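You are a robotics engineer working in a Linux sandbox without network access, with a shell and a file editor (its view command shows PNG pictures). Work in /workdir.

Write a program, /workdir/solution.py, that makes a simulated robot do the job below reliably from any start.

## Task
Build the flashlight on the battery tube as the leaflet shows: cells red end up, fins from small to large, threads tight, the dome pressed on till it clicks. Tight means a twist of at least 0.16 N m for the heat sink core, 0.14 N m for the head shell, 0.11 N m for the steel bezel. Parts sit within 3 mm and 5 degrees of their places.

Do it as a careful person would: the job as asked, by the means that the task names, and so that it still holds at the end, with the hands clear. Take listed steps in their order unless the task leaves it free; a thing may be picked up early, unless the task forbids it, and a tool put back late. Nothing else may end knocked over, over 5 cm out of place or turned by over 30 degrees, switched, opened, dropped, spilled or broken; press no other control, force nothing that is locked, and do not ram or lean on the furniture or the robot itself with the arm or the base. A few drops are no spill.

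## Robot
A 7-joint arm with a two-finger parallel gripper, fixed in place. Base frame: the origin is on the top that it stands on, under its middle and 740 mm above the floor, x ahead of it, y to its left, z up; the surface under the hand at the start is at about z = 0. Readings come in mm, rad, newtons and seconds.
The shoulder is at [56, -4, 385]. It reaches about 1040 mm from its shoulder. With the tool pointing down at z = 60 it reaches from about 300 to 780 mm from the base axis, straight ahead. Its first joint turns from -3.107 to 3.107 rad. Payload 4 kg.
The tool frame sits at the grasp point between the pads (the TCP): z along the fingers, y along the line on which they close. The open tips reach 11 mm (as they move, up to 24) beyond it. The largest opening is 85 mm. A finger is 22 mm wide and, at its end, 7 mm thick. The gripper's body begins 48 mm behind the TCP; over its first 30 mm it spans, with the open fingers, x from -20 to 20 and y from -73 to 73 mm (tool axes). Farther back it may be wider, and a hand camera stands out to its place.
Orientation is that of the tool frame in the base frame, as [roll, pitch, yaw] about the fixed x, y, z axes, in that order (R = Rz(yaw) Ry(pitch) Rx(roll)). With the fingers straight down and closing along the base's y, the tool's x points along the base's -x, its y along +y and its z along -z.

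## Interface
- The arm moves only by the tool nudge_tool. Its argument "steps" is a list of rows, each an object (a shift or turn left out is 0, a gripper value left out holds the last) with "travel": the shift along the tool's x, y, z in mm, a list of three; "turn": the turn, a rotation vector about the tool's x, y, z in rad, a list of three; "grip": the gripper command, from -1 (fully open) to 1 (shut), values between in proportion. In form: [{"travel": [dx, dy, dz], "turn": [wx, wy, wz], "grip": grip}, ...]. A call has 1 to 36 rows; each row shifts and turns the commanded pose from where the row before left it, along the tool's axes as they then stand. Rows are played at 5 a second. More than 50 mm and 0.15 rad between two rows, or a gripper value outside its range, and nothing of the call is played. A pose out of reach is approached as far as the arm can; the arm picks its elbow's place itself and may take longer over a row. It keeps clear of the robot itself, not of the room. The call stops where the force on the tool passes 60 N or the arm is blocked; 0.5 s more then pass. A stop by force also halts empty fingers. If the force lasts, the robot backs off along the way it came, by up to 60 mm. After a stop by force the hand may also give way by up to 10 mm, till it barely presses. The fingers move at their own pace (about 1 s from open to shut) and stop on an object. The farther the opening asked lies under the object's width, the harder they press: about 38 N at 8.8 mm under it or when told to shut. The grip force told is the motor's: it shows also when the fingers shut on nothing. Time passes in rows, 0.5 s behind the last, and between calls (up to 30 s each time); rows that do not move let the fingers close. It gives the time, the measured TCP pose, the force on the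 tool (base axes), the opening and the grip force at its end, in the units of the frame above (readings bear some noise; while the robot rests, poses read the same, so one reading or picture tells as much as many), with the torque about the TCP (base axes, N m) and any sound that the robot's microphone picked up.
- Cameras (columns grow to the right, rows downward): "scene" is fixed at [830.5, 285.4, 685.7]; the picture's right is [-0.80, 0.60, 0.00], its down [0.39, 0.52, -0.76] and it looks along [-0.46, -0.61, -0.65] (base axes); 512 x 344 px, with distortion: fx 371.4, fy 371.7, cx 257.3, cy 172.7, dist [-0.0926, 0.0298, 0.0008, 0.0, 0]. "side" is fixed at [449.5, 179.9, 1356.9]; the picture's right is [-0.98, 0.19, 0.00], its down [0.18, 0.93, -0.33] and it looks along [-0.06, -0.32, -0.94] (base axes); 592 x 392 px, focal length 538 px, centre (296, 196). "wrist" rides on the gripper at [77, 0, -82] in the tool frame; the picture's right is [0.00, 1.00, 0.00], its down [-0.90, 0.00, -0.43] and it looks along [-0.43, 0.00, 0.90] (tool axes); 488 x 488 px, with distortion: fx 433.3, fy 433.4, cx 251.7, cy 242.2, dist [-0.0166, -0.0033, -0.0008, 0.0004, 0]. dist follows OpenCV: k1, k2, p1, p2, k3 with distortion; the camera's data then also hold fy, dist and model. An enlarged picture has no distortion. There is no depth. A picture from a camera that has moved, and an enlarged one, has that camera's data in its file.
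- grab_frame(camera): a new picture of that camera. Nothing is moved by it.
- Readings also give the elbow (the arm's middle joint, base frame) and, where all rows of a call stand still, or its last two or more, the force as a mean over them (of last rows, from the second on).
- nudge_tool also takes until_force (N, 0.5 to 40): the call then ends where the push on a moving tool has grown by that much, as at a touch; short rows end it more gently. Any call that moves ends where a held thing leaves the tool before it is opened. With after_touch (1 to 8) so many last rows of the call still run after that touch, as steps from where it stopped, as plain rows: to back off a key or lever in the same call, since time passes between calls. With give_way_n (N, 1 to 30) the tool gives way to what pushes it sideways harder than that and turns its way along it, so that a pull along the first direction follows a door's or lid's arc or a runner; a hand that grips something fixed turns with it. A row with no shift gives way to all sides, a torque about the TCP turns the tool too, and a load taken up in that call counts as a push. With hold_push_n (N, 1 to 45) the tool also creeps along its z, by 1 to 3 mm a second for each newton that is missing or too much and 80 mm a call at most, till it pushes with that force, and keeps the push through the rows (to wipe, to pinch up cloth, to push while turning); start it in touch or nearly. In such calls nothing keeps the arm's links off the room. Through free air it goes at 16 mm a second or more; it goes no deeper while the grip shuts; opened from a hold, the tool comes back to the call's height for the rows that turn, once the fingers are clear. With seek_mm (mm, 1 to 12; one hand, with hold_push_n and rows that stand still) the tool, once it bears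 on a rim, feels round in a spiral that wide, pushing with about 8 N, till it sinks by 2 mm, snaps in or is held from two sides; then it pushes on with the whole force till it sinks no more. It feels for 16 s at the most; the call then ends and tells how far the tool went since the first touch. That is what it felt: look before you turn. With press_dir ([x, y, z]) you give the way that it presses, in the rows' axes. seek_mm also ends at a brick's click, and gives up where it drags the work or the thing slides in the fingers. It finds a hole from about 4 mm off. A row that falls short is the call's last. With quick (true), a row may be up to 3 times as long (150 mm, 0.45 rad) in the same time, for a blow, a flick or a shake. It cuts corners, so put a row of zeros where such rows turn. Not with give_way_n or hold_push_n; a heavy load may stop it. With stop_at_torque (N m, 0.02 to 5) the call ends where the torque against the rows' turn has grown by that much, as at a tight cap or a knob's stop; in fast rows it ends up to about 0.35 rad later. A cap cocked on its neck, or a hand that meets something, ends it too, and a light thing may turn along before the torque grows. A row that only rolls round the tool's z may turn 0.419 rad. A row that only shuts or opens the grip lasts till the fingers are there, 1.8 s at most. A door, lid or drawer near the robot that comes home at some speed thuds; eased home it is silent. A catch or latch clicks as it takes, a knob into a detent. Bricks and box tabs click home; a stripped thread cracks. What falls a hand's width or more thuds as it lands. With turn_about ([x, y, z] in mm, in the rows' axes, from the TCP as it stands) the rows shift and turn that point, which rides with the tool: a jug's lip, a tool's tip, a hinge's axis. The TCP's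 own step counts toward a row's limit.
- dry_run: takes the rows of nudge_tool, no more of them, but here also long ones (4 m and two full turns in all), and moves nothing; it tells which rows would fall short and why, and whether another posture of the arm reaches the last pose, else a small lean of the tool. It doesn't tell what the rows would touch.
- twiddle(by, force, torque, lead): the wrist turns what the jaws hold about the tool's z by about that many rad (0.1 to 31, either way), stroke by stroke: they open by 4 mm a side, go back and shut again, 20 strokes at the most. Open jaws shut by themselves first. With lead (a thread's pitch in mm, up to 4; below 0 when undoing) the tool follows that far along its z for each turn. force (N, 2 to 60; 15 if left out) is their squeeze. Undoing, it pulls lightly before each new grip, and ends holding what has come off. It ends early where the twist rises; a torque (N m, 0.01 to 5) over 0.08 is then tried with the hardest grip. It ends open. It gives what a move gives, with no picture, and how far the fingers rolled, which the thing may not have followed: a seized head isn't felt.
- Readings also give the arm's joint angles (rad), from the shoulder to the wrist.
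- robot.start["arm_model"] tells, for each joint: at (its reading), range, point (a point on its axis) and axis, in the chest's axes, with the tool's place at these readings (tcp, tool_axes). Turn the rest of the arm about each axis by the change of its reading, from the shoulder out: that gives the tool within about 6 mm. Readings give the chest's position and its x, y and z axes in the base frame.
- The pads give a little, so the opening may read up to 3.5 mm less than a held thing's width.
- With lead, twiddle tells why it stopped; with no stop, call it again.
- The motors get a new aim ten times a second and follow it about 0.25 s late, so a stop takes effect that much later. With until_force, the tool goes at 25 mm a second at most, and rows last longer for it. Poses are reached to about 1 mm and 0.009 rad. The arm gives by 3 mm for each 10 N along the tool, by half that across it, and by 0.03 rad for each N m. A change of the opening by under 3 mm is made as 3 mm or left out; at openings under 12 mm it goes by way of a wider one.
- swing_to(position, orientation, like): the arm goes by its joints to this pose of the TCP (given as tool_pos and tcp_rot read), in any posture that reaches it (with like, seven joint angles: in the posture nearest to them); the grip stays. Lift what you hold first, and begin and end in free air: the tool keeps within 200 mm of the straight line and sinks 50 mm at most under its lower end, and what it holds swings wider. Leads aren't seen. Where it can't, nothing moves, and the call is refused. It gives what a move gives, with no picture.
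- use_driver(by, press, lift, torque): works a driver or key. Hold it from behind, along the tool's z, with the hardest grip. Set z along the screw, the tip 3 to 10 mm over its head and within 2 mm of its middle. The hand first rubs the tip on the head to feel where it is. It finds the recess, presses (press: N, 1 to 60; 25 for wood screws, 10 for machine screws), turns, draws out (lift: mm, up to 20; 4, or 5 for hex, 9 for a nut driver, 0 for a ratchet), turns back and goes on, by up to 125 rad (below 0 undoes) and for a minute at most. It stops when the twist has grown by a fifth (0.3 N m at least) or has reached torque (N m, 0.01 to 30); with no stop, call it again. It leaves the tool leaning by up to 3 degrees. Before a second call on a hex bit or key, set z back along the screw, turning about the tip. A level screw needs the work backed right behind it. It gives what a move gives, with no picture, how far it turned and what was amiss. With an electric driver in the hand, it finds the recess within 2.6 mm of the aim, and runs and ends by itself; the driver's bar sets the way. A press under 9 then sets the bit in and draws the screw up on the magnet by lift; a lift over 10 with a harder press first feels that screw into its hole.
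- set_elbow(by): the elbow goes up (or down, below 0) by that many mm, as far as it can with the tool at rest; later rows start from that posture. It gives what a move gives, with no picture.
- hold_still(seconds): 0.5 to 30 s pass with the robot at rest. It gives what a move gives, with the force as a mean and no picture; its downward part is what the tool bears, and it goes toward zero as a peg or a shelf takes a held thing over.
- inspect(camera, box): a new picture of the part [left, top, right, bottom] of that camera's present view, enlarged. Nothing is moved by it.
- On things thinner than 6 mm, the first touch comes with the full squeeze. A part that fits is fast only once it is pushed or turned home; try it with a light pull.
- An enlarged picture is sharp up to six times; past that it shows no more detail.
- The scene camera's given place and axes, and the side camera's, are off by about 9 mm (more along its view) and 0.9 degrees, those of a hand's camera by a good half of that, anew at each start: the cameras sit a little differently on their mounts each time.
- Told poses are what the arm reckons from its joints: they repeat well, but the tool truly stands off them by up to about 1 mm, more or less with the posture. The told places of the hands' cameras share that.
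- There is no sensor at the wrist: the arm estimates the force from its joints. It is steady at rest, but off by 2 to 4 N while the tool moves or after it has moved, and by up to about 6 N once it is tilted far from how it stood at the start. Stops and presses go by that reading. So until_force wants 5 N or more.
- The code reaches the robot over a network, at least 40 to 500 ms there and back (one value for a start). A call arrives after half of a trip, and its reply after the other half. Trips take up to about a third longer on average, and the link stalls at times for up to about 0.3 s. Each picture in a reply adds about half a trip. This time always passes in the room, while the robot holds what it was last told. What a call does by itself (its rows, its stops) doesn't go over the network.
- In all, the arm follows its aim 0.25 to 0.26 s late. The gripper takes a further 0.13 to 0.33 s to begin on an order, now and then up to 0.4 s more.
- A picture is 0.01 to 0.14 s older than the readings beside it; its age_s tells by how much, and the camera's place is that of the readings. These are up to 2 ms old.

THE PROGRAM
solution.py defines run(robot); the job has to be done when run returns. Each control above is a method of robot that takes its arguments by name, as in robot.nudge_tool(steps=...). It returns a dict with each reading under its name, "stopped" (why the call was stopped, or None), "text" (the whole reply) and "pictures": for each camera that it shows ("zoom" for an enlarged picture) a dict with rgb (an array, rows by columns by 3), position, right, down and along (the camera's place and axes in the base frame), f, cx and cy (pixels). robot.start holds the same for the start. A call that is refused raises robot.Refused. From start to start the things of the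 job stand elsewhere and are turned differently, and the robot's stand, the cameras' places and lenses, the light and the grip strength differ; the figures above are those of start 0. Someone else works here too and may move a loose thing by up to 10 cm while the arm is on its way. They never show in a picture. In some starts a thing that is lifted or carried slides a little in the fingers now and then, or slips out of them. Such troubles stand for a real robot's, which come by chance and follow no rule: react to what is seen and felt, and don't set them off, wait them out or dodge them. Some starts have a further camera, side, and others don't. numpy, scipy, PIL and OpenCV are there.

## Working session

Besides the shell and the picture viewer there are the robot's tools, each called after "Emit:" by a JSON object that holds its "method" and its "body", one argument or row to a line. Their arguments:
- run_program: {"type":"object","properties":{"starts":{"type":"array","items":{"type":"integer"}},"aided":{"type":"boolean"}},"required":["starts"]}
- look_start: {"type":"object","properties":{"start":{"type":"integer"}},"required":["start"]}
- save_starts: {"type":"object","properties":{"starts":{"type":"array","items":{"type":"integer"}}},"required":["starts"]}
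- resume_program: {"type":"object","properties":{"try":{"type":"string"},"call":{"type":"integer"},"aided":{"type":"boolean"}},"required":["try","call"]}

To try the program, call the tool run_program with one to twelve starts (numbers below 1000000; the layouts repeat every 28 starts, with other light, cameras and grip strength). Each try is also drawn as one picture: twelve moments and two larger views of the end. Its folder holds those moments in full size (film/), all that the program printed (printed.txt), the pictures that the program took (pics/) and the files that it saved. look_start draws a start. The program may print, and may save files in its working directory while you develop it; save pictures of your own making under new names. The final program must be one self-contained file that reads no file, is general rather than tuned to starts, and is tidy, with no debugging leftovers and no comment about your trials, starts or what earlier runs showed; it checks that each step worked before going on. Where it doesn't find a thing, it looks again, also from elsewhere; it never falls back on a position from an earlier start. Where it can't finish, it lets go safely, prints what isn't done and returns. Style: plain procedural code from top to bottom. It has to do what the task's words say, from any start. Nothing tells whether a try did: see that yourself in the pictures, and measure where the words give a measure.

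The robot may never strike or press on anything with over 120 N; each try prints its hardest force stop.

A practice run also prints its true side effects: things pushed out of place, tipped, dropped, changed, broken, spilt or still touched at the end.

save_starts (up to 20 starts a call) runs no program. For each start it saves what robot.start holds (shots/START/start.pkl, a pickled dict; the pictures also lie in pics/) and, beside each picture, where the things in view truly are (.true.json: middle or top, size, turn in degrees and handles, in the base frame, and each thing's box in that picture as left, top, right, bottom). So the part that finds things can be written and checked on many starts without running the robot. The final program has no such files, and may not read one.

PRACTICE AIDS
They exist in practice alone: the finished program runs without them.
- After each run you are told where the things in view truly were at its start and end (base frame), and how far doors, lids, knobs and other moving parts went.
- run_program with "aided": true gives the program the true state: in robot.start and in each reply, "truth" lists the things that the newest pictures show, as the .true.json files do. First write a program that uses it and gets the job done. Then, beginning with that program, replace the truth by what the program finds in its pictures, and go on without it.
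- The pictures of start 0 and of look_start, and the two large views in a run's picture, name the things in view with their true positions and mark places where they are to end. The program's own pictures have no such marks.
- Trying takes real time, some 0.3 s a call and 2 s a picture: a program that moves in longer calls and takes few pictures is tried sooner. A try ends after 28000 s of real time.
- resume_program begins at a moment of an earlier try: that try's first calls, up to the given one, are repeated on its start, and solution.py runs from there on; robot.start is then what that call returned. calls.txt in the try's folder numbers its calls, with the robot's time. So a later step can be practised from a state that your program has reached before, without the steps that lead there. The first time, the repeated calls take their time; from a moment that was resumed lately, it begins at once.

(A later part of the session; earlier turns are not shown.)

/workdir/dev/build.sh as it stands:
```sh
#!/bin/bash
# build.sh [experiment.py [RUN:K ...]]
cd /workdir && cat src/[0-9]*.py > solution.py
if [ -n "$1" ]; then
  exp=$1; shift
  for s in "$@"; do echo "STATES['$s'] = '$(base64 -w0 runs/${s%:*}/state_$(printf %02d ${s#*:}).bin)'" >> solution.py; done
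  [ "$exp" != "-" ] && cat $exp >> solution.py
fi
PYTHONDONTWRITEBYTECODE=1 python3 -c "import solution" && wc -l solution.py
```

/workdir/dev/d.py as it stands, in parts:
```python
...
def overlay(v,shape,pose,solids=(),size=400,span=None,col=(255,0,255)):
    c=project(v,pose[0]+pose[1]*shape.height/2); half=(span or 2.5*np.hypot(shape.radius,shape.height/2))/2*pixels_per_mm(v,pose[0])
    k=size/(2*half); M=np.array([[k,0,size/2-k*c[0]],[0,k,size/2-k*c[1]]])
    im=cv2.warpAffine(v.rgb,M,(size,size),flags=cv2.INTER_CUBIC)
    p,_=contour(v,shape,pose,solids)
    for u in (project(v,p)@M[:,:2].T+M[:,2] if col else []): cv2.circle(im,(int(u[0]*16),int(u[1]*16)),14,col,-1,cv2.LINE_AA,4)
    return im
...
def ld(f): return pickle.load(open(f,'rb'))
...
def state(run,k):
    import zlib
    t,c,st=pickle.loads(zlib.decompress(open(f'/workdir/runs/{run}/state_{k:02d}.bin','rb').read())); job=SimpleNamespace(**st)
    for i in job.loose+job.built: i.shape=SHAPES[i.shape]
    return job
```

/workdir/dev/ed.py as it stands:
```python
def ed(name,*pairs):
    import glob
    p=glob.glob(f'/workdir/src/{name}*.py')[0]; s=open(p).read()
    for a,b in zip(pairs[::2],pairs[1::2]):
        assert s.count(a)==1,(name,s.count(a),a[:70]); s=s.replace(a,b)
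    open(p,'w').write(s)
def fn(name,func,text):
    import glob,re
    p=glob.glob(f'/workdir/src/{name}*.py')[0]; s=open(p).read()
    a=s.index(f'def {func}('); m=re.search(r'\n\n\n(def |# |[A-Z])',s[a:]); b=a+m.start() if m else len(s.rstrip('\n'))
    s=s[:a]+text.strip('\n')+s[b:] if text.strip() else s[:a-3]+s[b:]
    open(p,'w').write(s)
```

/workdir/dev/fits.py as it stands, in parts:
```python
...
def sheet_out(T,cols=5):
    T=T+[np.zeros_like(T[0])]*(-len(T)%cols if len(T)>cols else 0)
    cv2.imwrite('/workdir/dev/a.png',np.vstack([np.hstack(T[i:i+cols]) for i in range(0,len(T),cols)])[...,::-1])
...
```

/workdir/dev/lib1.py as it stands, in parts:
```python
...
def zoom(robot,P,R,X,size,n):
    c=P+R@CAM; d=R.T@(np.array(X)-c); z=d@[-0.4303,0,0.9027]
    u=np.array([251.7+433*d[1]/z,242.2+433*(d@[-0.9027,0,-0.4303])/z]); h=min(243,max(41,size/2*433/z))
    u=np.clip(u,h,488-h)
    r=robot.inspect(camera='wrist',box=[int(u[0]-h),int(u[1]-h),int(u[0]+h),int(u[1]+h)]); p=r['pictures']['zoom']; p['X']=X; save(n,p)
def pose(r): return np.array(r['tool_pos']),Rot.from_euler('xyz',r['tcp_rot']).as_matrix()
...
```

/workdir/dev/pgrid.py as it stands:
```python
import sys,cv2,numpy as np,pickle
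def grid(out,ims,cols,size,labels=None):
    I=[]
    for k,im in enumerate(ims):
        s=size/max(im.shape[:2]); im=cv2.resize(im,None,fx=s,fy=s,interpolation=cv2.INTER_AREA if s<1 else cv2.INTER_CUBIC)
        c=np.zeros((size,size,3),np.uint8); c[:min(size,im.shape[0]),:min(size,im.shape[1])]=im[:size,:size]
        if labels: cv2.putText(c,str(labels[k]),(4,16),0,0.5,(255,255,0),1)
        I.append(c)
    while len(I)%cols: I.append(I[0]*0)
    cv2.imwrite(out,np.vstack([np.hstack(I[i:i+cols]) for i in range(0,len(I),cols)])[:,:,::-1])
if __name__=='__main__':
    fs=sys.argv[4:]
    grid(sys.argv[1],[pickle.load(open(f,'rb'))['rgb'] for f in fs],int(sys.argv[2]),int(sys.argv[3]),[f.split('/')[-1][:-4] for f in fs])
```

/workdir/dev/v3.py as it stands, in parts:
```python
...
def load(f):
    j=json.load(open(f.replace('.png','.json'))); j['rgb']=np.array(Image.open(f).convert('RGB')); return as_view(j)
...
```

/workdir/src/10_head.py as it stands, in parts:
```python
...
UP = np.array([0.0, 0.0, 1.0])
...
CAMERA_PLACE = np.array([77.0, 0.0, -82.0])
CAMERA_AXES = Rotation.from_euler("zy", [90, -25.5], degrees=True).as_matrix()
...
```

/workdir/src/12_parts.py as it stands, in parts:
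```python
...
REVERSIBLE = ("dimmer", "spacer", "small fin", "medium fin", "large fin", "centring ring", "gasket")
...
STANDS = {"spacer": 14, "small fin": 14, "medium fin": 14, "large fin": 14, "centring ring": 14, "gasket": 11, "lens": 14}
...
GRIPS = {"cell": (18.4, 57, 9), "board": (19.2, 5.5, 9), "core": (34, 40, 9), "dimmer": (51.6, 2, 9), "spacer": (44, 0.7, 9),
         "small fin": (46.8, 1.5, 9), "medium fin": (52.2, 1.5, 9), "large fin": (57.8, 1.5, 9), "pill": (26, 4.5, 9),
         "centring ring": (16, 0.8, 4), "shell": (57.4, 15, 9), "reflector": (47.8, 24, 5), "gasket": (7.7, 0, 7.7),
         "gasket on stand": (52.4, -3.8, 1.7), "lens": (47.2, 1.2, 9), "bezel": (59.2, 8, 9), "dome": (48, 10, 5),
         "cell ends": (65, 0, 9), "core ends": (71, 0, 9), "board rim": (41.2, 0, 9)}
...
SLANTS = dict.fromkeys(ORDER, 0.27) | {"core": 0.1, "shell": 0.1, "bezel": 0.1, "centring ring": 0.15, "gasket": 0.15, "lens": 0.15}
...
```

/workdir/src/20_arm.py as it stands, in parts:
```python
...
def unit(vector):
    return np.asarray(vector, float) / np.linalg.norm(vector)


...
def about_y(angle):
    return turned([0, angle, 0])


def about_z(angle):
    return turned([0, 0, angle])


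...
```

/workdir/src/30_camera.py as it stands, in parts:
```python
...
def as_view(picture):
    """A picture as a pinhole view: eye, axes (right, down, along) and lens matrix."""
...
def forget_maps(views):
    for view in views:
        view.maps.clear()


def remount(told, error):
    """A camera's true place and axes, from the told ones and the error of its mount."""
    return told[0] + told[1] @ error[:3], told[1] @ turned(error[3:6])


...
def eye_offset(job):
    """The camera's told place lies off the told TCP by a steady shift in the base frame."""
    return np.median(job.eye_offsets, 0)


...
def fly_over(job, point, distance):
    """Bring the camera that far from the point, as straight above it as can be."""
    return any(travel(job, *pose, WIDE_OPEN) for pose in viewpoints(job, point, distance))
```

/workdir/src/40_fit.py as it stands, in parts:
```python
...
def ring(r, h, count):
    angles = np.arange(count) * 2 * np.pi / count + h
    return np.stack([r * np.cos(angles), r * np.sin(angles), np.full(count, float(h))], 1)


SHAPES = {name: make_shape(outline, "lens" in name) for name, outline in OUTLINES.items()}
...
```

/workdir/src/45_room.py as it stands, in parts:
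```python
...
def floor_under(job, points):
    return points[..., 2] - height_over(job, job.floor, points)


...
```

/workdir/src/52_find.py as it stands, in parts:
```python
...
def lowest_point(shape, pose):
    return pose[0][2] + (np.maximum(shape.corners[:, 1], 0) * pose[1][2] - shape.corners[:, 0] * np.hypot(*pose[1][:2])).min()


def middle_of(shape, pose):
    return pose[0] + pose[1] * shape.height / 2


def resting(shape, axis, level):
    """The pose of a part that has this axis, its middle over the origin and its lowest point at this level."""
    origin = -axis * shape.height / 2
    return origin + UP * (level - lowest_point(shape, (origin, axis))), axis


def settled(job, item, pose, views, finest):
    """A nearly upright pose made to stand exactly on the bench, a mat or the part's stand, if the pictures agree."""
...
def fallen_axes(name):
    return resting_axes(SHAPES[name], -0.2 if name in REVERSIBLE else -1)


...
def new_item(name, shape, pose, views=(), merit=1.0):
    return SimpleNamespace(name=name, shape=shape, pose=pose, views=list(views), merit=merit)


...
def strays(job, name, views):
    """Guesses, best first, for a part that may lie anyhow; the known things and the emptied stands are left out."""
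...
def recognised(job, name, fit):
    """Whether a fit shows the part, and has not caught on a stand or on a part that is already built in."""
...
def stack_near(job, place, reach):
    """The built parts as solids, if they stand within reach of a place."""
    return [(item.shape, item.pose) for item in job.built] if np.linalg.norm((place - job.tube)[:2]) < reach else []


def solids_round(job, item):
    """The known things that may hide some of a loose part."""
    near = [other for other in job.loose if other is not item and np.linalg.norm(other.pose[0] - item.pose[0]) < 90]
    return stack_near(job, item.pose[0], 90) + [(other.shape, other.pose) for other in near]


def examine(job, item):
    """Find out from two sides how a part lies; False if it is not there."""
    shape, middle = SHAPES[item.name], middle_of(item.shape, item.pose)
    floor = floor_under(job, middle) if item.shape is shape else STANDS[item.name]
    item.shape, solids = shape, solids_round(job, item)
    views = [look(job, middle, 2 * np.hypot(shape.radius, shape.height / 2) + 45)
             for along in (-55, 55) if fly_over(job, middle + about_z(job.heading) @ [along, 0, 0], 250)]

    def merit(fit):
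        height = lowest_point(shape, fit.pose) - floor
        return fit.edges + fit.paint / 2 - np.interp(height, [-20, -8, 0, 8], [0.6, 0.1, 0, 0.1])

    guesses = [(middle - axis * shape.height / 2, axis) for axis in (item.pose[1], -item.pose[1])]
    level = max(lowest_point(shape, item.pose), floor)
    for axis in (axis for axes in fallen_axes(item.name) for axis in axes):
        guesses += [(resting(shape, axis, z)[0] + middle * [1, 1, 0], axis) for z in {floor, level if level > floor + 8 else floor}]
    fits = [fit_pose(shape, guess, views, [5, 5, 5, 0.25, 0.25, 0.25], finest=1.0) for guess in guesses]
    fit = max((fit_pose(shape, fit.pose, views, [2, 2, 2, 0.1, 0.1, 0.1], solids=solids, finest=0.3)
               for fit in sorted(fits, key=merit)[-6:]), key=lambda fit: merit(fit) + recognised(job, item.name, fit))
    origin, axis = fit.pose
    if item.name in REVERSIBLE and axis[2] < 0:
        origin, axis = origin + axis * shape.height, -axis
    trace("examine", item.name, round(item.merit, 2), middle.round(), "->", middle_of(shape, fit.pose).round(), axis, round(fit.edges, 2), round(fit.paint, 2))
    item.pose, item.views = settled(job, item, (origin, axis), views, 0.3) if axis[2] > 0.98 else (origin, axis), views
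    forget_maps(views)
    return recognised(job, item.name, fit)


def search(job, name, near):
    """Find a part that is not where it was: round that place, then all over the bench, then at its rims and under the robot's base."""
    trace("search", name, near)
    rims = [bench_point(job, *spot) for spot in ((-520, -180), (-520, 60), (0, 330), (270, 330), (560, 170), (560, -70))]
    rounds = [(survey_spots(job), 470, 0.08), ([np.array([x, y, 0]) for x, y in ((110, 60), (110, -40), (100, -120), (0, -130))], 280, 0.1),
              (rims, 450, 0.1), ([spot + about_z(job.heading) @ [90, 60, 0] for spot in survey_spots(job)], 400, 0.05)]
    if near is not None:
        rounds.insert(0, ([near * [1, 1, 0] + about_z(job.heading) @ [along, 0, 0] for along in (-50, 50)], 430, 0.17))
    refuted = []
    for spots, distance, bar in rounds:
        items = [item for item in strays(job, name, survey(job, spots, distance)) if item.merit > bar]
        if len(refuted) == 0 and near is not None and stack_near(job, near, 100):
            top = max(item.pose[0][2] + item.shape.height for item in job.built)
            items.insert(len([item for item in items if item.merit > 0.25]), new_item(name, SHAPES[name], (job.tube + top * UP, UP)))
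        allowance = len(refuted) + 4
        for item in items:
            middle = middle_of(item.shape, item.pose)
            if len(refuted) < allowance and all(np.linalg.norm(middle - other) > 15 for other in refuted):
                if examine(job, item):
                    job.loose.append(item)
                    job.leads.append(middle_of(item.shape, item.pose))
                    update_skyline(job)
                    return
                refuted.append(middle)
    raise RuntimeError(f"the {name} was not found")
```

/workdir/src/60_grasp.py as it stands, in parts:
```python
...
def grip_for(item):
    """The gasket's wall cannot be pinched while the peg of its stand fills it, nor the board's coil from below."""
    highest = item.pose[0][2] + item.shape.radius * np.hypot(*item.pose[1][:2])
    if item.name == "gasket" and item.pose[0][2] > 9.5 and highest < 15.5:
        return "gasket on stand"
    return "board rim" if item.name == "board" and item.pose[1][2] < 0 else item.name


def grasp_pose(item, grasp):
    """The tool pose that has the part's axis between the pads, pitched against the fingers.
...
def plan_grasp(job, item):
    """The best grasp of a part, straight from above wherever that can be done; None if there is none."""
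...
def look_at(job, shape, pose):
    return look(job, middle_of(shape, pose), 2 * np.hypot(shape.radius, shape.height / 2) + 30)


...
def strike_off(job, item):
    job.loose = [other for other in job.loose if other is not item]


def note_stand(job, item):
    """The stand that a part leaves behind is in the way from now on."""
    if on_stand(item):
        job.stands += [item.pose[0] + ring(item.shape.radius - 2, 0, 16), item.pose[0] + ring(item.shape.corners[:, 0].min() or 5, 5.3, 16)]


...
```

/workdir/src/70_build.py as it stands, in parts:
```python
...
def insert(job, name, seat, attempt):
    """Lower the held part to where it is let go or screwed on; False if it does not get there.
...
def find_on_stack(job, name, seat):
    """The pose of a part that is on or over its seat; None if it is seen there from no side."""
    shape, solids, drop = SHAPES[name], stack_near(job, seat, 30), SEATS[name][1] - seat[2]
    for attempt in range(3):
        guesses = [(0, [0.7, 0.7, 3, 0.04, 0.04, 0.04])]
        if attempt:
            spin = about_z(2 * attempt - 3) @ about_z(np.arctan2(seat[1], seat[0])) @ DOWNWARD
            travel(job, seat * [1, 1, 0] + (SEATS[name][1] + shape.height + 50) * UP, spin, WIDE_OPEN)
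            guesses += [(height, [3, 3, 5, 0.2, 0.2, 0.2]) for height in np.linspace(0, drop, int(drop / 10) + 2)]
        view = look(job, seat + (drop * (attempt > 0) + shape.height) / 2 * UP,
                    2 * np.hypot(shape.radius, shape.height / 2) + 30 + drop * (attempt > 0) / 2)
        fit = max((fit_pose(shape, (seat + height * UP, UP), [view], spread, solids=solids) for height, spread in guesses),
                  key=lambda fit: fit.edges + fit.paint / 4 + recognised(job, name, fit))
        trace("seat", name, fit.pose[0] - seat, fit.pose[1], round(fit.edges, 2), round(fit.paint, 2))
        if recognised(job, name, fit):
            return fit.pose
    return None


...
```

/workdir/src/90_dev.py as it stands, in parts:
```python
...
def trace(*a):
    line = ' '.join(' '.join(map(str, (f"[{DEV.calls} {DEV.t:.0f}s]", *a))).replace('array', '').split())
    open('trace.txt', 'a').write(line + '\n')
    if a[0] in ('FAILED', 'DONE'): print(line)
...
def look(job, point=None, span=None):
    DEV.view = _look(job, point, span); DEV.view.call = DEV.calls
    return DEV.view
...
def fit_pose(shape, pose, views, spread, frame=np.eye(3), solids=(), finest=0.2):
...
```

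View /workdir/dev/a.png

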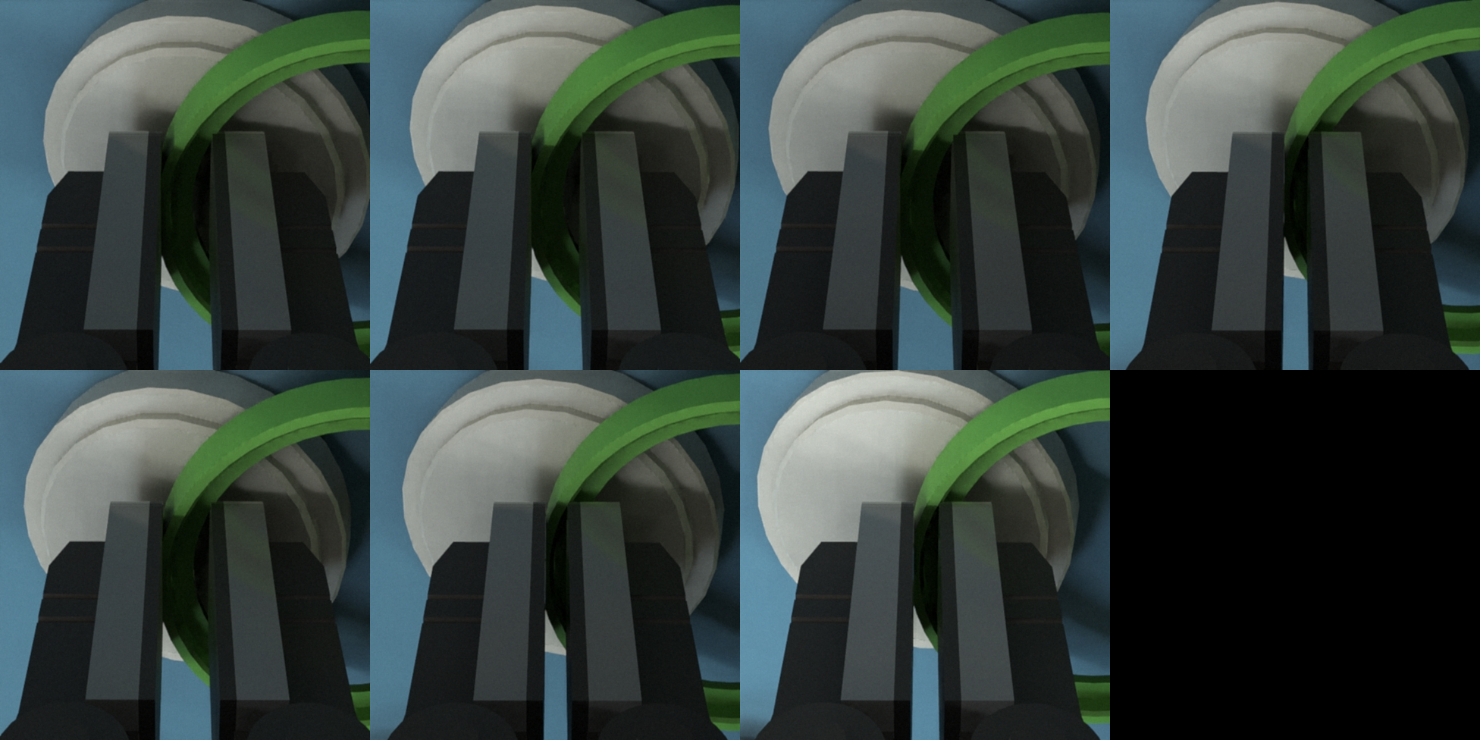

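```bash
cd /workdir; grep -H "limit at" runs/0[3-5]*/trace.txt | sed 's/runs.//; s/.trace.txt//; s/! nudge_tool stopped in//; s/the force on the tool passed its//; s/(the readings.*//' | while read l; do r=${l%%:*}; n=$(echo "$l" | sed 's/.*:\[\([0-9]*\) .*/\1/'); echo "$l <- $(awk -v n=$n '{k=substr($1,2)+0} k<=n && /\] grasp|lined up|posture|search/ {last=$3" "$4" "$5} END{print last}' runs/$r/trace.txt)"; done
cat > dev/e1.py <<'E'
from ed import *
ed('12','"gasket": (7.7, 1.8, 7.7)','"gasket": (7.7, 0, 7.7)')
E
dev/py dev/e1.py; dev/build.sh -
cat >> dev/d.py <<'E'
def views_before(run,call,n=2):
    from PIL import Image
    name,v,prior,fit,sol=ld(f'/workdir/runs/{run}/fit_{call:04d}.pkl')
    fs=sorted(glob.glob(f'/workdir/runs/{run}/pics/*zoom.json'),key=lambda f:int(f.split('/')[-1].split('_')[0]))
    js=[json.load(open(f)) for f in fs]
    k=[i for i,j in enumerate(js) if np.allclose(j['position'],v.told[0],atol=0.06) and abs(j['f']-v.lens[0,0])<0.1]
    k=[i for i in k if np.array_equal(np.array(Image.open(fs[i][:-4]+'png').convert('RGB')),v.rgb)][0]
    job=state(run,0); out=[]
    for i in range(k-n+1,k+1):
        w=as_view(dict(js[i],rgb=np.array(Image.open(fs[i][:-4]+'png').convert('RGB')))); rot=w.told[1]@CAMERA_AXES.T
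        w.eye,w.axes=remount(w.told,job.mount_error); w.eye=w.eye-eye_offset(job); w.tool=(w.told[0]-eye_offset(job)-rot@CAMERA_PLACE,rot); w.opening,w.balance=v.opening,v.balance; out.append(w)
    return out
E
cat > dev/v.py <<'E'
from d import *
from fits import sheet_out
V=views_before('054_start66',442); sh=SHAPES['centring ring']; mid=np.array([728,287,16.])
t=time.time(); res=[]
for off in [np.zeros(3)]+list(ring(6,0,6)):
  for slope in (0,0.8,1.57):
    for h in np.arange(8)*np.pi/4 if slope else [0]:
        ax=about_z(h)@about_y(slope)@UP
        f=fit_pose(sh,(resting(sh,ax,6)[0]+(mid+off)*[1,1,0],ax),V,[5,5,5,.25,.25,.25],finest=1.0)
        res.append((f.edges+f.paint/2,off,slope,h,f))
print(time.time()-t,len(res))
res.sort(key=lambda r:-r[0]); T=[]
for m,off,slope,h,f in res[:14]:
    g=fit_pose(sh,f.pose,V,[2,2,2,.1,.1,.1],finest=0.3)
    print(round(m,2),off.round(),slope,round(h,2),middle_of(sh,g.pose).round(1),g.pose[1],round(g.edges,2),round(g.paint,2))
    if len(T)<8: T+=[overlay(v,sh,g.pose,size=300,span=40) for v in V]
sheet_out(T,4)
E
dev/py dev/v.py
```

```text
033_start8:[209 416s]  row 6:  limit at 71 N <- posture True [
036_start12:[355 634s]  row 3:  limit at 75 N <- grasp spacer (([542.44,
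036_start12:[363 642s]  row 3:  limit at 73 N <- grasp spacer (([542.44,
036_start12:[371 651s]  row 3:  limit at 75 N <- grasp spacer (([542.44,
036_start12:[379 660s]  row 3:  limit at 76 N <- grasp spacer (([542.44,
044_start32:[681 1467s]  row 1:  limit at 60 N <- grasp gasket (([478.46,
053_start34:[488 911s]  row 1:  limit at 60 N <- grasp gasket (([
054_start47:[519 1032s]  row 1:  limit at 101 N <- grasp gasket (([350.04,
054_start77:[533 1019s]  row 1:  limit at 60 N <- grasp gasket (([
056_start77:[103 1115s]  row 1:  limit at 126 N <- grasp gasket (([
1941 solution.py
18.961544036865234 119
1.01 [-3.  5.  0.] 1.57 4.71 [728.2 288.2  14.4] [ 0.19 -0.89 -0.42] 0.72 0.87
1.0 [0. 0. 0.] 1.57 0.0 [733.5 285.5   4.3] [ 0.95 -0.1  -0.29] 0.41 0.75
0.99 [3. 5. 0.] 1.57 0.0 [733.8 285.5   3.5] [ 0.96 -0.03 -0.28] 0.39 0.78
0.99 [0. 0. 0.] 1.57 2.36 [727.1 288.7   9.6] [-0.36  0.83 -0.43] 0.48 0.71
0.99 [-3. -5.  0.] 1.57 3.93 [725.4 280.9   5.7] [-0.81 -0.56 -0.17] 0.33 0.87
0.98 [-3.  5.  0.] 1.57 1.57 [727.7 290.6  15.7] [-0.44  0.89  0.12] 0.43 0.69
0.98 [6. 0. 0.] 1.57 1.57 [727.6 290.5  16.1] [-0.46  0.88  0.12] 0.47 0.65
0.98 [-6.  0.  0.] 1.57 3.93 [725.2 281.1   6.5] [-0.84 -0.54 -0.11] 0.33 0.83
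0.98 [-3. -5.  0.] 1.57 1.57 [727.7 290.6  15.9] [-0.44  0.89  0.11] 0.44 0.72
0.98 [0. 0. 0.] 1.57 1.57 [727.7 290.7  15.1] [-0.43  0.89  0.11] 0.43 0.68
0.98 [-3.  5.  0.] 1.57 0.0 [733.7 285.5   4.3] [ 0.97 -0.09 -0.23] 0.43 0.76
0.97 [0. 0. 0.] 1.57 3.14 [726.1 282.7   4.8] [-0.81 -0.47 -0.35] 0.37 0.89
0.97 [ 3. -5.  0.] 1.57 0.0 [733.9 285.4   3.7] [ 0.96 -0.02 -0.28] 0.41 0.77
0.97 [0. 0. 0.] 1.57 3.93 [725.1 281.1   7. ] [-0.83 -0.54 -0.13] 0.33 0.83
```

View /workdir/dev/a.png

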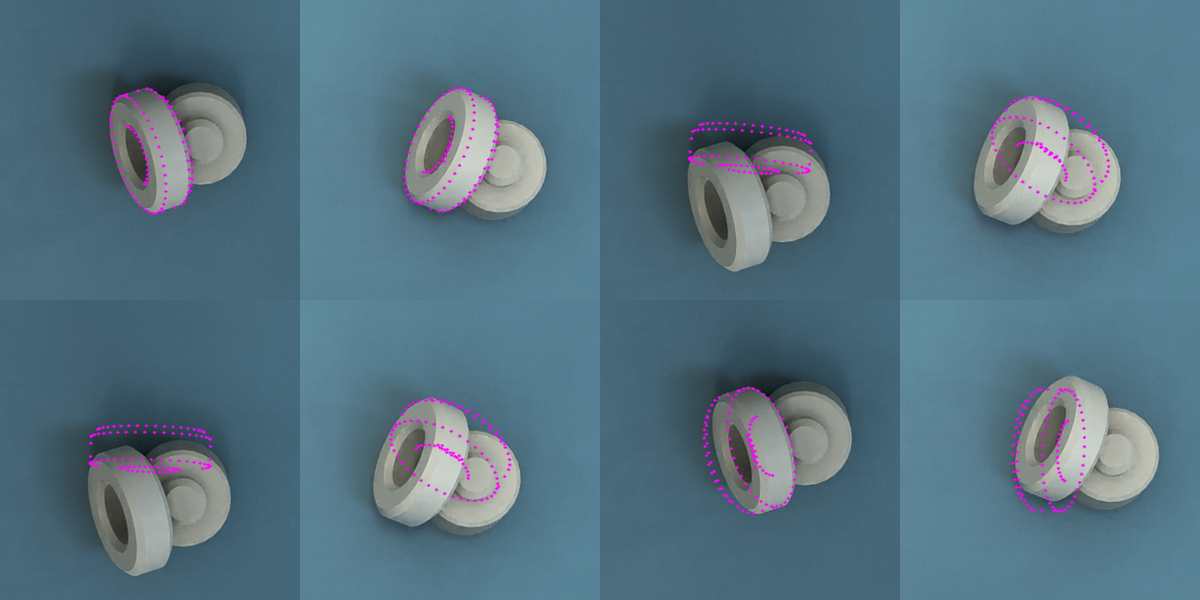

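```bash
cd /workdir; cat > dev/v.py <<'E'
from d import *
V=views_before('054_start66',442); sh=SHAPES['centring ring']
true=(np.array([728.2,288.2,14.4]),unit([0.19,-0.89,-0.42]))
for sp,fin in ((5,1.0),(2.5,0.5),(3,0.6),(2,0.4)):
  for mid in ([728,287,16.],[730,284,16.],[726,291,16.]):
    t=time.time(); res=[]
    for slope,n in ((0,1),(0.9,8),(1.57,16)):
        for h in np.arange(n)*2*np.pi/n:
            ax=about_z(h)@about_y(slope)@UP
            f=fit_pose(sh,(resting(sh,ax,6)[0]+np.array(mid)*[1,1,0],ax),V,[sp]*3+[.25]*3,finest=fin)
            res.append((f.edges+f.paint/2,slope,f))
    res.sort(key=lambda r:-r[0])
    ok=[(k,r[1]) for k,r in enumerate(res) if np.linalg.norm(middle_of(sh,r[2].pose)-true[0])<1.5 and abs(r[2].pose[1]@true[1])>0.98]
    print(sp,fin,mid,round(time.time()-t,1),ok)
E
dev/py dev/v.py; cat > dev/v2.py <<'E'
from d import *
for n in (404,435):
    job,V=ld(f'runs/054_start66/survey_{n}.pkl')
    for i in job.loose+job.built: i.shape=SHAPES[i.name]
    print(n,[(round(i.merit,2),middle_of(i.shape,i.pose).round().tolist()) for i in strays(job,'centring ring',V)[:5]])
E
dev/py dev/v2.py
```

```text
5 1.0 [728, 287, 16.0] 4.0 []
5 1.0 [730, 284, 16.0] 3.9 []
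5 1.0 [726, 291, 16.0] 3.8 []
2.5 0.5 [728, 287, 16.0] 1.0 []
2.5 0.5 [730, 284, 16.0] 1.0 []
2.5 0.5 [726, 291, 16.0] 1.0 [(0, 0.9)]
3 0.6 [728, 287, 16.0] 1.3 []
3 0.6 [730, 284, 16.0] 1.3 []
3 0.6 [726, 291, 16.0] 1.4 [(0, 1.57)]
2 0.4 [728, 287, 16.0] 0.8 [(0, 1.57)]
2 0.4 [730, 284, 16.0] 0.8 []
2 0.4 [726, 291, 16.0] 0.8 [(0, 0.9)]Traceback (most recent call last):
  File "/workdir/dev/v2.py", line 5, in <module>
    print(n,[(round(i.merit,2),middle_of(i.shape,i.pose).round().tolist()) for i in strays(job,'centring ring',V)[:5]])
                                                                                    ~~~~~~^^^^^^^^^^^^^^^^^^^^^^^
  File "/workdir/solution.py", line 1133, in strays
    found += newcomers(job, name, views)
             ~~~~~~~~~^^^^^^^^^^^^^^^^^^
  File "/workdir/solution.py", line 1150, in newcomers
    bare = widened(job, np.maximum(known_heights(job), job.clutter), 6) <= MAT_TOP
                                   ~~~~~~~~~~~~~^^^^^
  File "/workdir/solution.py", line 773, in known_heights
    if item is not without and item is not job.held:
                                           ^^^^^^^^
AttributeError: 'types.SimpleNamespace' object has no attribute 'held'. Did you mean: 'heard'?
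```

```bash
cd /workdir; cat > dev/v.py <<'E'
from d import *
V=views_before('054_start66',442); sh=SHAPES['centring ring']
true=(np.array([728.2,288.2,14.4]),unit([0.19,-0.89,-0.42]))
for sp,fin in ((2,0.4),(1.6,0.4),(2,0.6)):
  for mid in ([728,287,16.],[730,284,16.],[726,291,16.],[730,282,16.],[733,290,16.]):
    t=time.time(); res=[]
    for k,off in enumerate([np.zeros(3),*ring(4.5,0,6)]):
      for slope in (0.6,1.2):
        for h in np.arange(10)*np.pi/5+k:
            ax=about_z(h)@about_y(slope)@UP
            f=fit_pose(sh,(resting(sh,ax,6)[0]+(mid+off)*[1,1,0],ax),V,[sp]*3+[.25]*3,finest=fin)
            res.append((f.edges+f.paint/2,slope,f))
    res.sort(key=lambda r:-r[0])
    ok=[(k,r[1]) for k,r in enumerate(res) if np.linalg.norm(middle_of(sh,r[2].pose)-true[0])<1.5 and abs(r[2].pose[1]@true[1])>0.98]
    print(sp,fin,mid,round(time.time()-t,1),ok)
E
dev/py dev/v.py; sed -i 's/    for i in job.loose+job.built: i.shape=SHAPES\[i.name\]/    job.held=None\n&/' dev/v2.py; dev/py dev/v2.py
```

```text
2 0.4 [728, 287, 16.0] 4.6 [(0, 1.2), (1, 1.2), (2, 1.2), (3, 1.2), (4, 1.2), (5, 1.2), (6, 1.2), (7, 1.2), (8, 1.2), (9, 1.2)]
2 0.4 [730, 284, 16.0] 4.6 [(0, 1.2), (1, 1.2), (2, 1.2), (3, 1.2), (4, 1.2), (5, 1.2)]
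2 0.4 [726, 291, 16.0] 4.5 [(0, 1.2), (1, 1.2), (2, 1.2), (3, 1.2), (4, 1.2), (5, 1.2), (6, 1.2), (7, 1.2), (8, 1.2), (9, 1.2), (10, 0.6)]
2 0.4 [730, 282, 16.0] 4.6 [(0, 1.2), (1, 1.2), (2, 1.2)]
2 0.4 [733, 290, 16.0] 4.4 [(0, 1.2), (1, 1.2), (2, 1.2), (3, 1.2), (4, 1.2), (5, 1.2), (6, 1.2), (7, 1.2), (8, 1.2), (9, 0.6), (10, 0.6)]
1.6 0.4 [728, 287, 16.0] 3.1 [(0, 1.2), (1, 1.2), (2, 1.2), (3, 1.2), (4, 1.2), (5, 1.2), (6, 1.2), (7, 1.2), (8, 1.2), (14, 1.2)]
1.6 0.4 [730, 284, 16.0] 3.2 [(0, 1.2), (1, 1.2), (2, 1.2), (3, 1.2)]
1.6 0.4 [726, 291, 16.0] 3.1 [(0, 1.2), (1, 1.2), (2, 1.2), (3, 1.2), (4, 1.2), (5, 1.2), (6, 1.2), (7, 1.2), (8, 0.6), (16, 0.6)]
1.6 0.4 [730, 282, 16.0] 3.1 [(0, 1.2), (1, 1.2)]
1.6 0.4 [733, 290, 16.0] 3.0 [(0, 1.2), (1, 1.2), (2, 1.2), (3, 1.2), (4, 1.2), (5, 1.2), (6, 1.2), (11, 1.2), (12, 0.6), (48, 1.2)]
2 0.6 [728, 287, 16.0] 4.2 [(0, 1.2), (1, 1.2), (2, 1.2), (3, 1.2), (4, 1.2), (5, 1.2), (6, 1.2), (7, 1.2), (8, 1.2), (9, 1.2)]
2 0.6 [730, 284, 16.0] 4.1 [(0, 1.2), (1, 1.2), (2, 1.2), (3, 1.2), (4, 1.2), (5, 1.2)]
2 0.6 [726, 291, 16.0] 4.1 [(0, 1.2), (1, 1.2), (2, 1.2), (3, 1.2), (4, 1.2), (5, 1.2), (6, 1.2), (7, 1.2), (8, 1.2), (9, 1.2), (14, 0.6)]
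2 0.6 [730, 282, 16.0] 4.1 [(0, 1.2), (1, 1.2), (2, 1.2)]
2 0.6 [733, 290, 16.0] 4.1 [(0, 1.2), (1, 1.2), (2, 1.2), (3, 1.2), (4, 1.2), (5, 1.2), (6, 1.2), (7, 1.2), (8, 1.2), (24, 0.6), (25, 0.6)]
404 [(np.float64(0.22), [557.0, 261.0, 8.0]), (np.float64(0.15), [824.0, 391.0, 28.0]), (np.float64(0.14), [828.0, 395.0, 19.0]), (np.float64(0.08), [558.0, 189.0, 7.0]), (np.float64(0.08), [560.0, 191.0, 17.0])]
435 [(np.float64(0.22), [728.0, 287.0, 16.0]), (np.float64(0.2), [556.0, 260.0, 7.0]), (np.float64(0.2), [556.0, 260.0, 6.0]), (np.float64(0.2), [730.0, 286.0, 11.0]), (np.float64(0.18), [556.0, 182.0, 6.0])]
```

```bash
cd /workdir; cat > dev/e1.py <<'E'
from ed import *
fn('52','examine','''
def examine(job, item):
    """Find out from two sides how a part lies, or else how it leans on something; False if it is not there."""
    shape, middle = SHAPES[item.name], middle_of(item.shape, item.pose)
    floor = floor_under(job, middle) if item.shape is shape else STANDS[item.name]
    item.shape, solids = shape, solids_round(job, item)
    views = [look(job, middle, span_of(shape) + 45)
             for along in (-55, 55) if fly_over(job, middle + about_z(job.heading) @ [along, 0, 0], 250)]

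    def merit(fit):
        height = lowest_point(shape, fit.pose) - floor
        return fit.edges + fit.paint / 2 - np.interp(height, [-20, -8, 0, 8], [0.6, 0.1, 0, 0.1])

    def best_fit(guesses, spread):
        rough = [fit_pose(shape, guess, views, [spread] * 3 + [0.25] * 3, finest=spread / 5) for guess in guesses]
        fine = [fit_pose(shape, fit.pose, views, [2] * 3 + [0.1] * 3, solids=solids, finest=0.3)
                for fit in sorted(rough, key=merit)[-6:]]
        return max(fine, key=lambda fit: merit(fit) + recognised(job, item.name, fit))

    def lying(axis, level, offset=0):
        return resting(shape, axis, level)[0] + middle * [1, 1, 0] + offset, axis

    lowest = lowest_point(shape, item.pose)
    levels = [floor] + [lowest] * int(lowest > floor + 8)
    fit = best_fit([(middle - axis * shape.height / 2, axis) for axis in (item.pose[1], -item.pose[1])]
                   + [lying(axis, level) for axes in fallen_axes(item.name) for axis in axes for level in levels], 5)
    if fit.paint > 0.5 and not recognised(job, item.name, fit):
        slopes = (0.6, 1.2) if item.name in REVERSIBLE else (0.6, 1.2, 1.95, 2.55)
        leaning = best_fit([lying(about_z(turn + step * np.pi / 5) @ about_y(slope) @ UP, floor, offset)
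                            for turn, offset in enumerate([0, *ring(shape.radius / 2, 0, 6)])
                            for slope in slopes for step in range(10)], min(shape.radius / 4, 5))
        trace("leaning", round(fit.edges, 2), round(leaning.edges, 2), round(leaning.paint, 2))
        fit = leaning if leaning.edges > 0.6 else fit
    origin, axis = fit.pose
    if item.name in REVERSIBLE and axis[2] < 0:
        origin, axis = origin + axis * shape.height, -axis
    trace("examine", item.name, round(item.merit, 2), middle.round(), "->", middle_of(shape, fit.pose).round(), axis, round(fit.edges, 2), round(fit.paint, 2))
    item.pose = settled(job, item, (origin, axis), views, 0.3) if axis[2] > 0.98 else (origin, axis)
    item.views = views
    forget_maps(views)
    return recognised(job, item.name, fit)
''')
ed('52','''def resting(shape, axis, level):''','''def span_of(shape):
    return 2 * np.hypot(shape.radius, shape.height / 2)


def resting(shape, axis, level):''',
'''        if len(refuted) == 0 and near is not None and stack_near(job, near, 100):
            top = max(item.pose[0][2] + item.shape.height for item in job.built)
            items.insert(len([item for item in items if item.merit > 0.25]), new_item(name, SHAPES[name], (job.tube + top * UP, UP)))
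''','''        if near is not None and not refuted:
            items = sorted(items + hunches(job, name, near), key=lambda item: -item.merit)
''',
'''def search(job, name, near):''','''def hunches(job, name, near):
    """Where a part that went missing may be without showing from afar: on the stack, or right under that place."""
    places = [] if stack_near(job, near, 45) else [(near * [1, 1, 0] + floor_under(job, near) * UP, 0.2)]
    if stack_near(job, near, 100):
        places.append((job.tube + max(item.pose[0][2] + item.shape.height for item in job.built) * UP, 0.25))
    return [new_item(name, SHAPES[name], (place, UP), merit=merit) for place, merit in places]


def search(job, name, near):''')
ed('60','2 * np.hypot(shape.radius, shape.height / 2) + 30','span_of(shape) + 30')
ed('70','''        view = look(job, seat + (drop * (attempt > 0) + shape.height) / 2 * UP,
                    2 * np.hypot(shape.radius, shape.height / 2) + 30 + drop * (attempt > 0) / 2)''',
'''        extra = drop / 2 if attempt else 0
        view = look(job, seat + (extra + shape.height / 2) * UP, span_of(shape) + 30 + extra)''')
E
dev/py dev/e1.py; dev/build.sh -; cat > dev/v.py <<'E'
from d import *
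V=views_before('054_start66',442); job=state('054_start66',13); job.seat=job.tube+154*UP
it=[i for i in job.loose if i.name=='centring ring'][0]; note_stand(job,it); strike_off(job,it)
S.fly_over=lambda *a:True; q=list(V); S.look=lambda *a:q.pop(0); S.trace=print; S.fit_pose=S._fit
item=hunches(job,'centring ring',np.array([730.5,281.6,47.3]))[0]
t=time.time(); print(examine(job,item),item.pose,time.time()-t)
g=plan_grasp(job,item); print(g, grasp_pose(item,g))
E
dev/py dev/v.py
```

```text
1966 solution.py
leaning 0.39 0.73 0.92
examine centring ring 0.2 [730. 282.   8.] -> [728. 288.  14.] [-0.2  0.9  0.4] 0.73 0.92
True (array([728.68, 286.11,  13.33]), array([-0.2,  0.9,  0.4])) 4.282753229141235
namespace(grip='centring ring', yaw=np.float64(2.8797932657906435), pitch=np.float64(1.0122909661567112), roll=0, side=None, opening=34, trouble=np.float64(3.9931738567707393), cost=np.float64(10.068198739377667)) (array([721.31, 299.48,  37.27]), array([[-0.08,  0.97,  0.25],
       [ 0.99,  0.11, -0.11],
       [-0.13,  0.24, -0.96]]))
```

```bash
cd /workdir; cat > dev/e1.py <<'E'
from ed import *
fn('60','grasp_styles','''
def grasp_styles(item):
    """The ways to take a part, as (cost, grip, pitch, roll, side).

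    For a grasp from the side, side holds the share of the part's length and the tips' depth past its axis.
    The last ways serve only to turn a part over or to get it out of a tight place.
    """
    grip, tall = grip_for(item), item.shape.height > 20
    sideways = tall or item.pose[1][2] < 0.9
    per_radian = 12 if item.name == "gasket" else 3
    styles = [(per_radian * abs(pitch) + 2 * (abs(pitch) > SLANTS[item.name]), grip, pitch, 0, None)
              for pitch in np.radians([0, 7, -7, 14, -14, 22, -22, 32, -32, 45, -45] + ([] if sideways else [52, 58, 64]))]
    shares = (0.6, 0.45, 0.8) + (0.25,) * (item.name == "cell") if tall else (0.4, 0.1, -0.2)
    deep = min(GRIPS[grip][0] / 2 - 2.5, 14.5)
    for pitch in np.radians([58, 68, 78, 88, 115, -65, -90, -112, -118, -125, -135] if sideways else []):
        cost = 3 * pitch + 2 if 0 < pitch < 1.6 else 13 + 12 * max(-pitch - 1.95, 0)
        corner = 11 * abs(np.cos(pitch))
        styles += [(cost + 3 * abs(share - shares[0]) + 3 * (depth < deep and pitch > -1.9), grip, pitch, 0, (share, depth))
                   for share in shares for depth in (deep, corner + 2) if corner < depth <= deep]
    if item.pose[1][2] < -0.5:
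        styles += [(21, grip, pitch, 0, None) for pitch in np.radians([180, 165, -165, 150, -150])]
    if grip + " ends" in GRIPS:
        styles += [(13, grip + " ends", np.pi / 2, roll, (0.5, 4)) for roll in (np.pi / 2, -np.pi / 2)]
    return styles
''')
E
dev/py dev/e1.py; cat dev/final.sh; cd src; awk 'length>120 && $1 !~ /^trace\(/ {print substr(FILENAME,1,2)":"FNR": "$0}' [0-8]*.py
```

```text
#!/bin/bash
cd /workdir && cat src/[0-8]*.py | grep -v '^ *trace(\|^ *checkpoint(job)' | sed 's/Refused as refusal:/Refused:/' > solution.py
PYTHONDONTWRITEBYTECODE=1 python3 -c "import solution" && wc -l solution.py && grep -n "trace\|DEV\|checkpoint" solution.py
12:26:               (18, 2.2, "green"), (9.6, 2.2, "~"), (9.6, 12.5, "black"), (3, 12.5, "~"), (2.7, 14, "yellow"), (0, 14, "")],
12:27:     "core": [(0, 9.2, ""), (24.1, 9.2, "black"), (24, 0, "black"), (27, 0.2, "black"), (27, 12.4, "black~"), (26.5, 13, "black"),
12:28:              (17, 13, "metal"), (17, 64, ""), (16.3, 64.3, "metal~"), (16.3, 70.9, ""), (14.3, 71, ""), (13.4, 70, "~"), (13.4, 66.7, ""),
12:30:     "dimmer": [(17.6, 0.5, "blue"), (25.7, 0, "blue"), (25.8, 9, "blue"), (24.8, 10, "blue"), (18.4, 10, "blue"), (17.6, 9, "blue")],
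12:31:     "spacer": [(17.7, 0, "black"), (22, 0.6, "black"), (22, 4.3, "black"), (21.4, 5, "black~"), (18.2, 5, "~"), (17.6, 4.3, "black")],
12:35:     "pill": [(0, 0, "yellow"), (13, 0.7, "yellow"), (13, 9.3, ""), (11.5, 11, "white"), (2.4, 11, "~"), (1.6, 14, "yellow~"),
12:37:     "centring ring": [(4, 0, "white~"), (8, 0.6, "grey"), (8, 4.1, ""), (7.2, 5, "white"), (4.8, 5, ""), (3.9, 4.1, "")],
12:38:     "shell": [(17.3, 0.7, "black"), (23.6, 0.5, "black"), (23.6, 8, "black~"), (28.7, 22, "black~"), (28.6, 30, "black"),
12:39:               (26.6, 30, "metal"), (26.6, 37.2, ""), (25.5, 38.2, ""), (24.6, 38, "black"), (24.6, 24, "black~"), (17.3, 9, "black~")],
12:41:     "gasket": [(21.4, 3.3, "green~"), (24.4, 3, "green~"), (24.4, 0, "green~"), (26.2, 0, "green"), (26.2, 7.8, "green"),
12:46:     "bezel": [(27, 0.3, "metal"), (29.6, 0.3, ""), (29.6, 27.9, ""), (27.6, 30, "metal"), (22.2, 30, ""), (21.4, 29.1, ""),
12:48:     "dome": [(0, 0, "white"), (21.5, 0.5, "grey"), (21.5, 5.5, "~"), (24, 5.5, "grey"), (23.9, 22.3, "white~"), (22.5, 26, "white~"),
12:58: STANDS = {"spacer": 14, "small fin": 14, "medium fin": 14, "large fin": 14, "centring ring": 14, "gasket": 11, "lens": 14}
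12:66: # Per part: its width between the pads, the fingertips' height over its underside, and how far under its width they shut.
12:67: GRIPS = {"cell": (18.4, 57, 9), "board": (19.2, 5.5, 9), "core": (34, 40, 9), "dimmer": (51.6, 2, 9), "spacer": (44, 0.7, 9),
12:75: SLANTS = dict.fromkeys(ORDER, 0.27) | {"core": 0.1, "shell": 0.1, "bezel": 0.1, "centring ring": 0.15, "gasket": 0.15, "lens": 0.15}
20:136:     """Reach a posture that is too far for one swing: the wrist is stretched nearly straight and turned over by stages."""
20:216:         if follow(job, [poses[index] for index in leg], **care)["stopped"] or np.linalg.norm(job.pos - poses[leg[-1]][0]) > 15:
30:100:                 pose = camera_pose(job, point, distance, about_z(bearing) @ about_y(slant) @ about_z(spin) @ straight_down)
40:8:     shape = SimpleNamespace(radius=corners[:, 0].max(), height=corners[:, 1].max(), corners=corners, flanks=[], paints=[])
40:17:             edges += [(*point, *normals[index - 1], *normals[index], "~" not in paint) for point in ring(r, h, int(24 + 2 * r))]
40:48:     near = np.maximum(np.linalg.norm(local - [0, 0, shape.height / 2], axis=1) - np.hypot(shape.radius, shape.height / 2), 0)
40:51:     return cv2.remap(shape.section, (np.hypot(x, y) * 5).astype(np.float32), (z * 5 + 3).astype(np.float32), cv2.INTER_NEAREST).any(1)
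40:72:         seen &= (finger_mask(view)[row, column] == 0) | (np.abs((points - view.tool[0]) @ view.tool[1][:, 1]) < view.opening / 2 - 1)
40:93:         tangents.append(np.stack([-normal_h * np.cos(angle), -normal_h * np.sin(angle), normal_r], 1)[np.abs(cosine) < 1])
40:105:         bench = np.concatenate([samples[((samples > PAINTS[name][0]) & (samples < PAINTS[name][1]))[:, :2].all(1), 2] + darker
40:164:     probes = [(edge_map(view, blur, window), pixels - corner, motion, np.float32([np.cos(2 * normal), np.sin(2 * normal)]).T)]
40:208:         for count, size in ((120, 2.0), (40, 1.0), (30, 0.6), (30, 0.3)) if first else ((30, 1.0), (30, 0.6), (30, 0.35), (30, 0.2)):
45:62:     """Height maps of the bench: floor has the mats, the plate and the leaflet, clutter all that stands out, bulk its large areas."""
50:11:         blue |= flatten(view, ((b > 1.3 * r) & (g > 1.2 * r) & (b > 60) & (b < 1.5 * g)).astype(np.uint8), raster, MAT_TOP)
50:29:         spots = [about_z(heading + swing_by) @ [reach, 0, 0] for swing_by in (-0.8, -0.4, 0, 0.4, 0.8) for reach in (400, 650)]
50:72:             fine = [(c - a) / (2 * (2 * b - a - c) + 1e-6) for a, b, c in (match[y, x - 1:x + 2], match[y - 1:y + 2, x])]
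50:73:             pixels[index] = project(view, np.append(off_sheet(raster, np.add((x, y), np.clip(fine, -1, 1))), SCREWS[0, 2]))
52:21:     return pose[0][2] + (np.maximum(shape.corners[:, 1], 0) * pose[1][2] - shape.corners[:, 0] * np.hypot(*pose[1][:2])).min()
52:44:             fit = fit_pose(item.shape, (middle_of(item.shape, pose) * [1, 1, 0] + level * UP, UP), views, [2, 2, 0, 0, 0, 0], finest=finest)
52:56:     layers = {name: (image * flat.valid)[::step, ::step] for name, image in dict(layers, x=field[..., 0], y=field[..., 1]).items()}
52:57:     probe = SimpleNamespace(rgb=np.zeros((2 * half + 1,) * 2), eye=view.eye * UP, axes=flat.axes, lens=flat.lens.copy(), tool=None)
52:123:         if any(np.linalg.norm(middle - other) < 12 and axis @ pose[1] > 0.7 for other, axis in tried) or not allowed(shape, pose):
52:147:         return height_over(job, job.bulk, middle_of(shape, pose)) >= 0 and not crowded(shape, pose, job.loose + job.built)
52:192:              for item in candidates(job, name, shape, [resting(shape, axis, level) for axis in axes], views, 6 + len(axes) // 4, allowed)]
52:208:             cv2.fillConvexPoly(image, cv2.convexHull(project(view, hull_points(item.shape, item.pose)).round().astype(np.int32)), 0)
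52:214:     spots = [(share, np.append(off_sheet(job.ground, cell), 0)) for share, cell in zip(shares, cells) if 0.2 < share < 3]
52:215:     return [new_item(name, shape, (spot + floor_under(job, spot) * UP, UP), merit=min(0.1 + 0.4 * share, 0.3)) for share, spot in spots]
52:225:         buried = lowest_point(shape, fit.pose) < min(floor_under(job, middle + ring(shape.radius + 8, 0, 16)).min(), MAT_TOP) - 7
52:227:     return fit.edges > 0.48 and fit.paint > least_paint and fit.edges + fit.paint / 2 > least_sum and not buried and not twin
52:292:     """Find a part that is not where it was: round that place, then all over the bench, then at its rims and under the robot's base."""
52:294:     rims = [bench_point(job, *spot) for spot in ((-520, -180), (-520, 60), (0, 330), (270, 330), (560, 170), (560, -70))]
52:295:     rounds = [(survey_spots(job), 470, 0.08), ([np.array([x, y, 0]) for x, y in ((110, 60), (110, -40), (100, -120), (0, -130))], 280, 0.1),
60:20:     Steep pitches take the part from its side, and on a stand the tips can reach below it. The soft gasket is taken by its wall.
60:25:     rot = np.column_stack([np.cross(hinge, axis), hinge, axis]) @ about_z(grasp.yaw) @ DOWNWARD @ about_y(grasp.pitch) @ about_z(grasp.roll)
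60:31:         elif on_stand(item) and item.name != "gasket" and (item.name in SLIDERS or abs(grasp.pitch) > SLANTS[item.name]):
60:77:               for pitch in np.radians([0, 7, -7, 14, -14, 22, -22, 32, -32, 45, -45] + ([] if sideways else [52, 58, 64]))]
60:83:         styles += [(cost + 3 * abs(share - shares[0]) + 3 * (depth < deep and pitch > -1.9), grip, pitch, 0, (share, depth))
60:113:                 joints, points = [joints_for(pos + rise * way_out(rot), rot, 0.08) for rise in (0, HOVER)], pos + hand @ rot.T
60:116:                 tried = sum(np.linalg.norm(pos - other) < 8 and abs(rot[:, 1] @ closing) > 0.95 for other, closing in job.misses)
60:125:     """Slide a part over the bare bench into the open, with the shut fingertips on its top; False if the hand has no room."""
60:133:     step = min(ring(45, 0, 16), key=lambda step: blocked(around + step) + sum(3 * blocked(hull + share * step) for share in (0.2, 0.5, 1))
60:200:                     key=lambda yaw: np.abs(grasp_pose(item, SimpleNamespace(**dict(vars(grasp), yaw=yaw)))[1] - job.aim[1]).sum())
60:241:     item.in_hand = (origin, axis) if grasp.roll else (np.array([origin[0], wall_offset(grasp.grip), origin[2]]), unit(axis * [1, 0, 1]))
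60:272:         job.stands += [item.pose[0] + ring(item.shape.radius - 2, 0, 16), item.pose[0] + ring(item.shape.corners[:, 0].min() or 5, 5.3, 16)]
60:283:     stopped = follow(job, [(start + rise * UP + push * way, rot) for rise, push in ((15, 0), (14, 8), (13, 22))])["stopped"]
60:314:     """The hand's rotation that brings the held part as near upright as the bench leaves room for; if it cannot stand, it stays level."""
60:356:                 cost = extra + hindrance(job, maps, pos + swept) + 0.1 * np.abs(joints[0] - job.joints).sum() + max(map(strain, joints))
60:368:         if np.ptp(near) == 0 and near[0] <= MAT_TOP and all(joints_for(spot + z * UP, rot, 0.1) is not None for z in (20, 100)):
70:22:     if not plan or not travel(job, *placing_pose(job, over + 22 * UP, plan[1])) or not still_holding(job) or not check_hold(job):
70:32:     stopped = lower(job, [1] * first + [slide / max(count, 1)] * count + [1] * int(round(depth - slide - first)), force=6)
70:91:         fit = max((fit_pose(shape, (seat + height * UP, UP), [view], spread, solids=solids) for height, spread in guesses),
80:5:                           balance=np.zeros(2), held=None, heard="", loose=[], built=[], stands=[], misses=[], drags=[], leads=[],
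```

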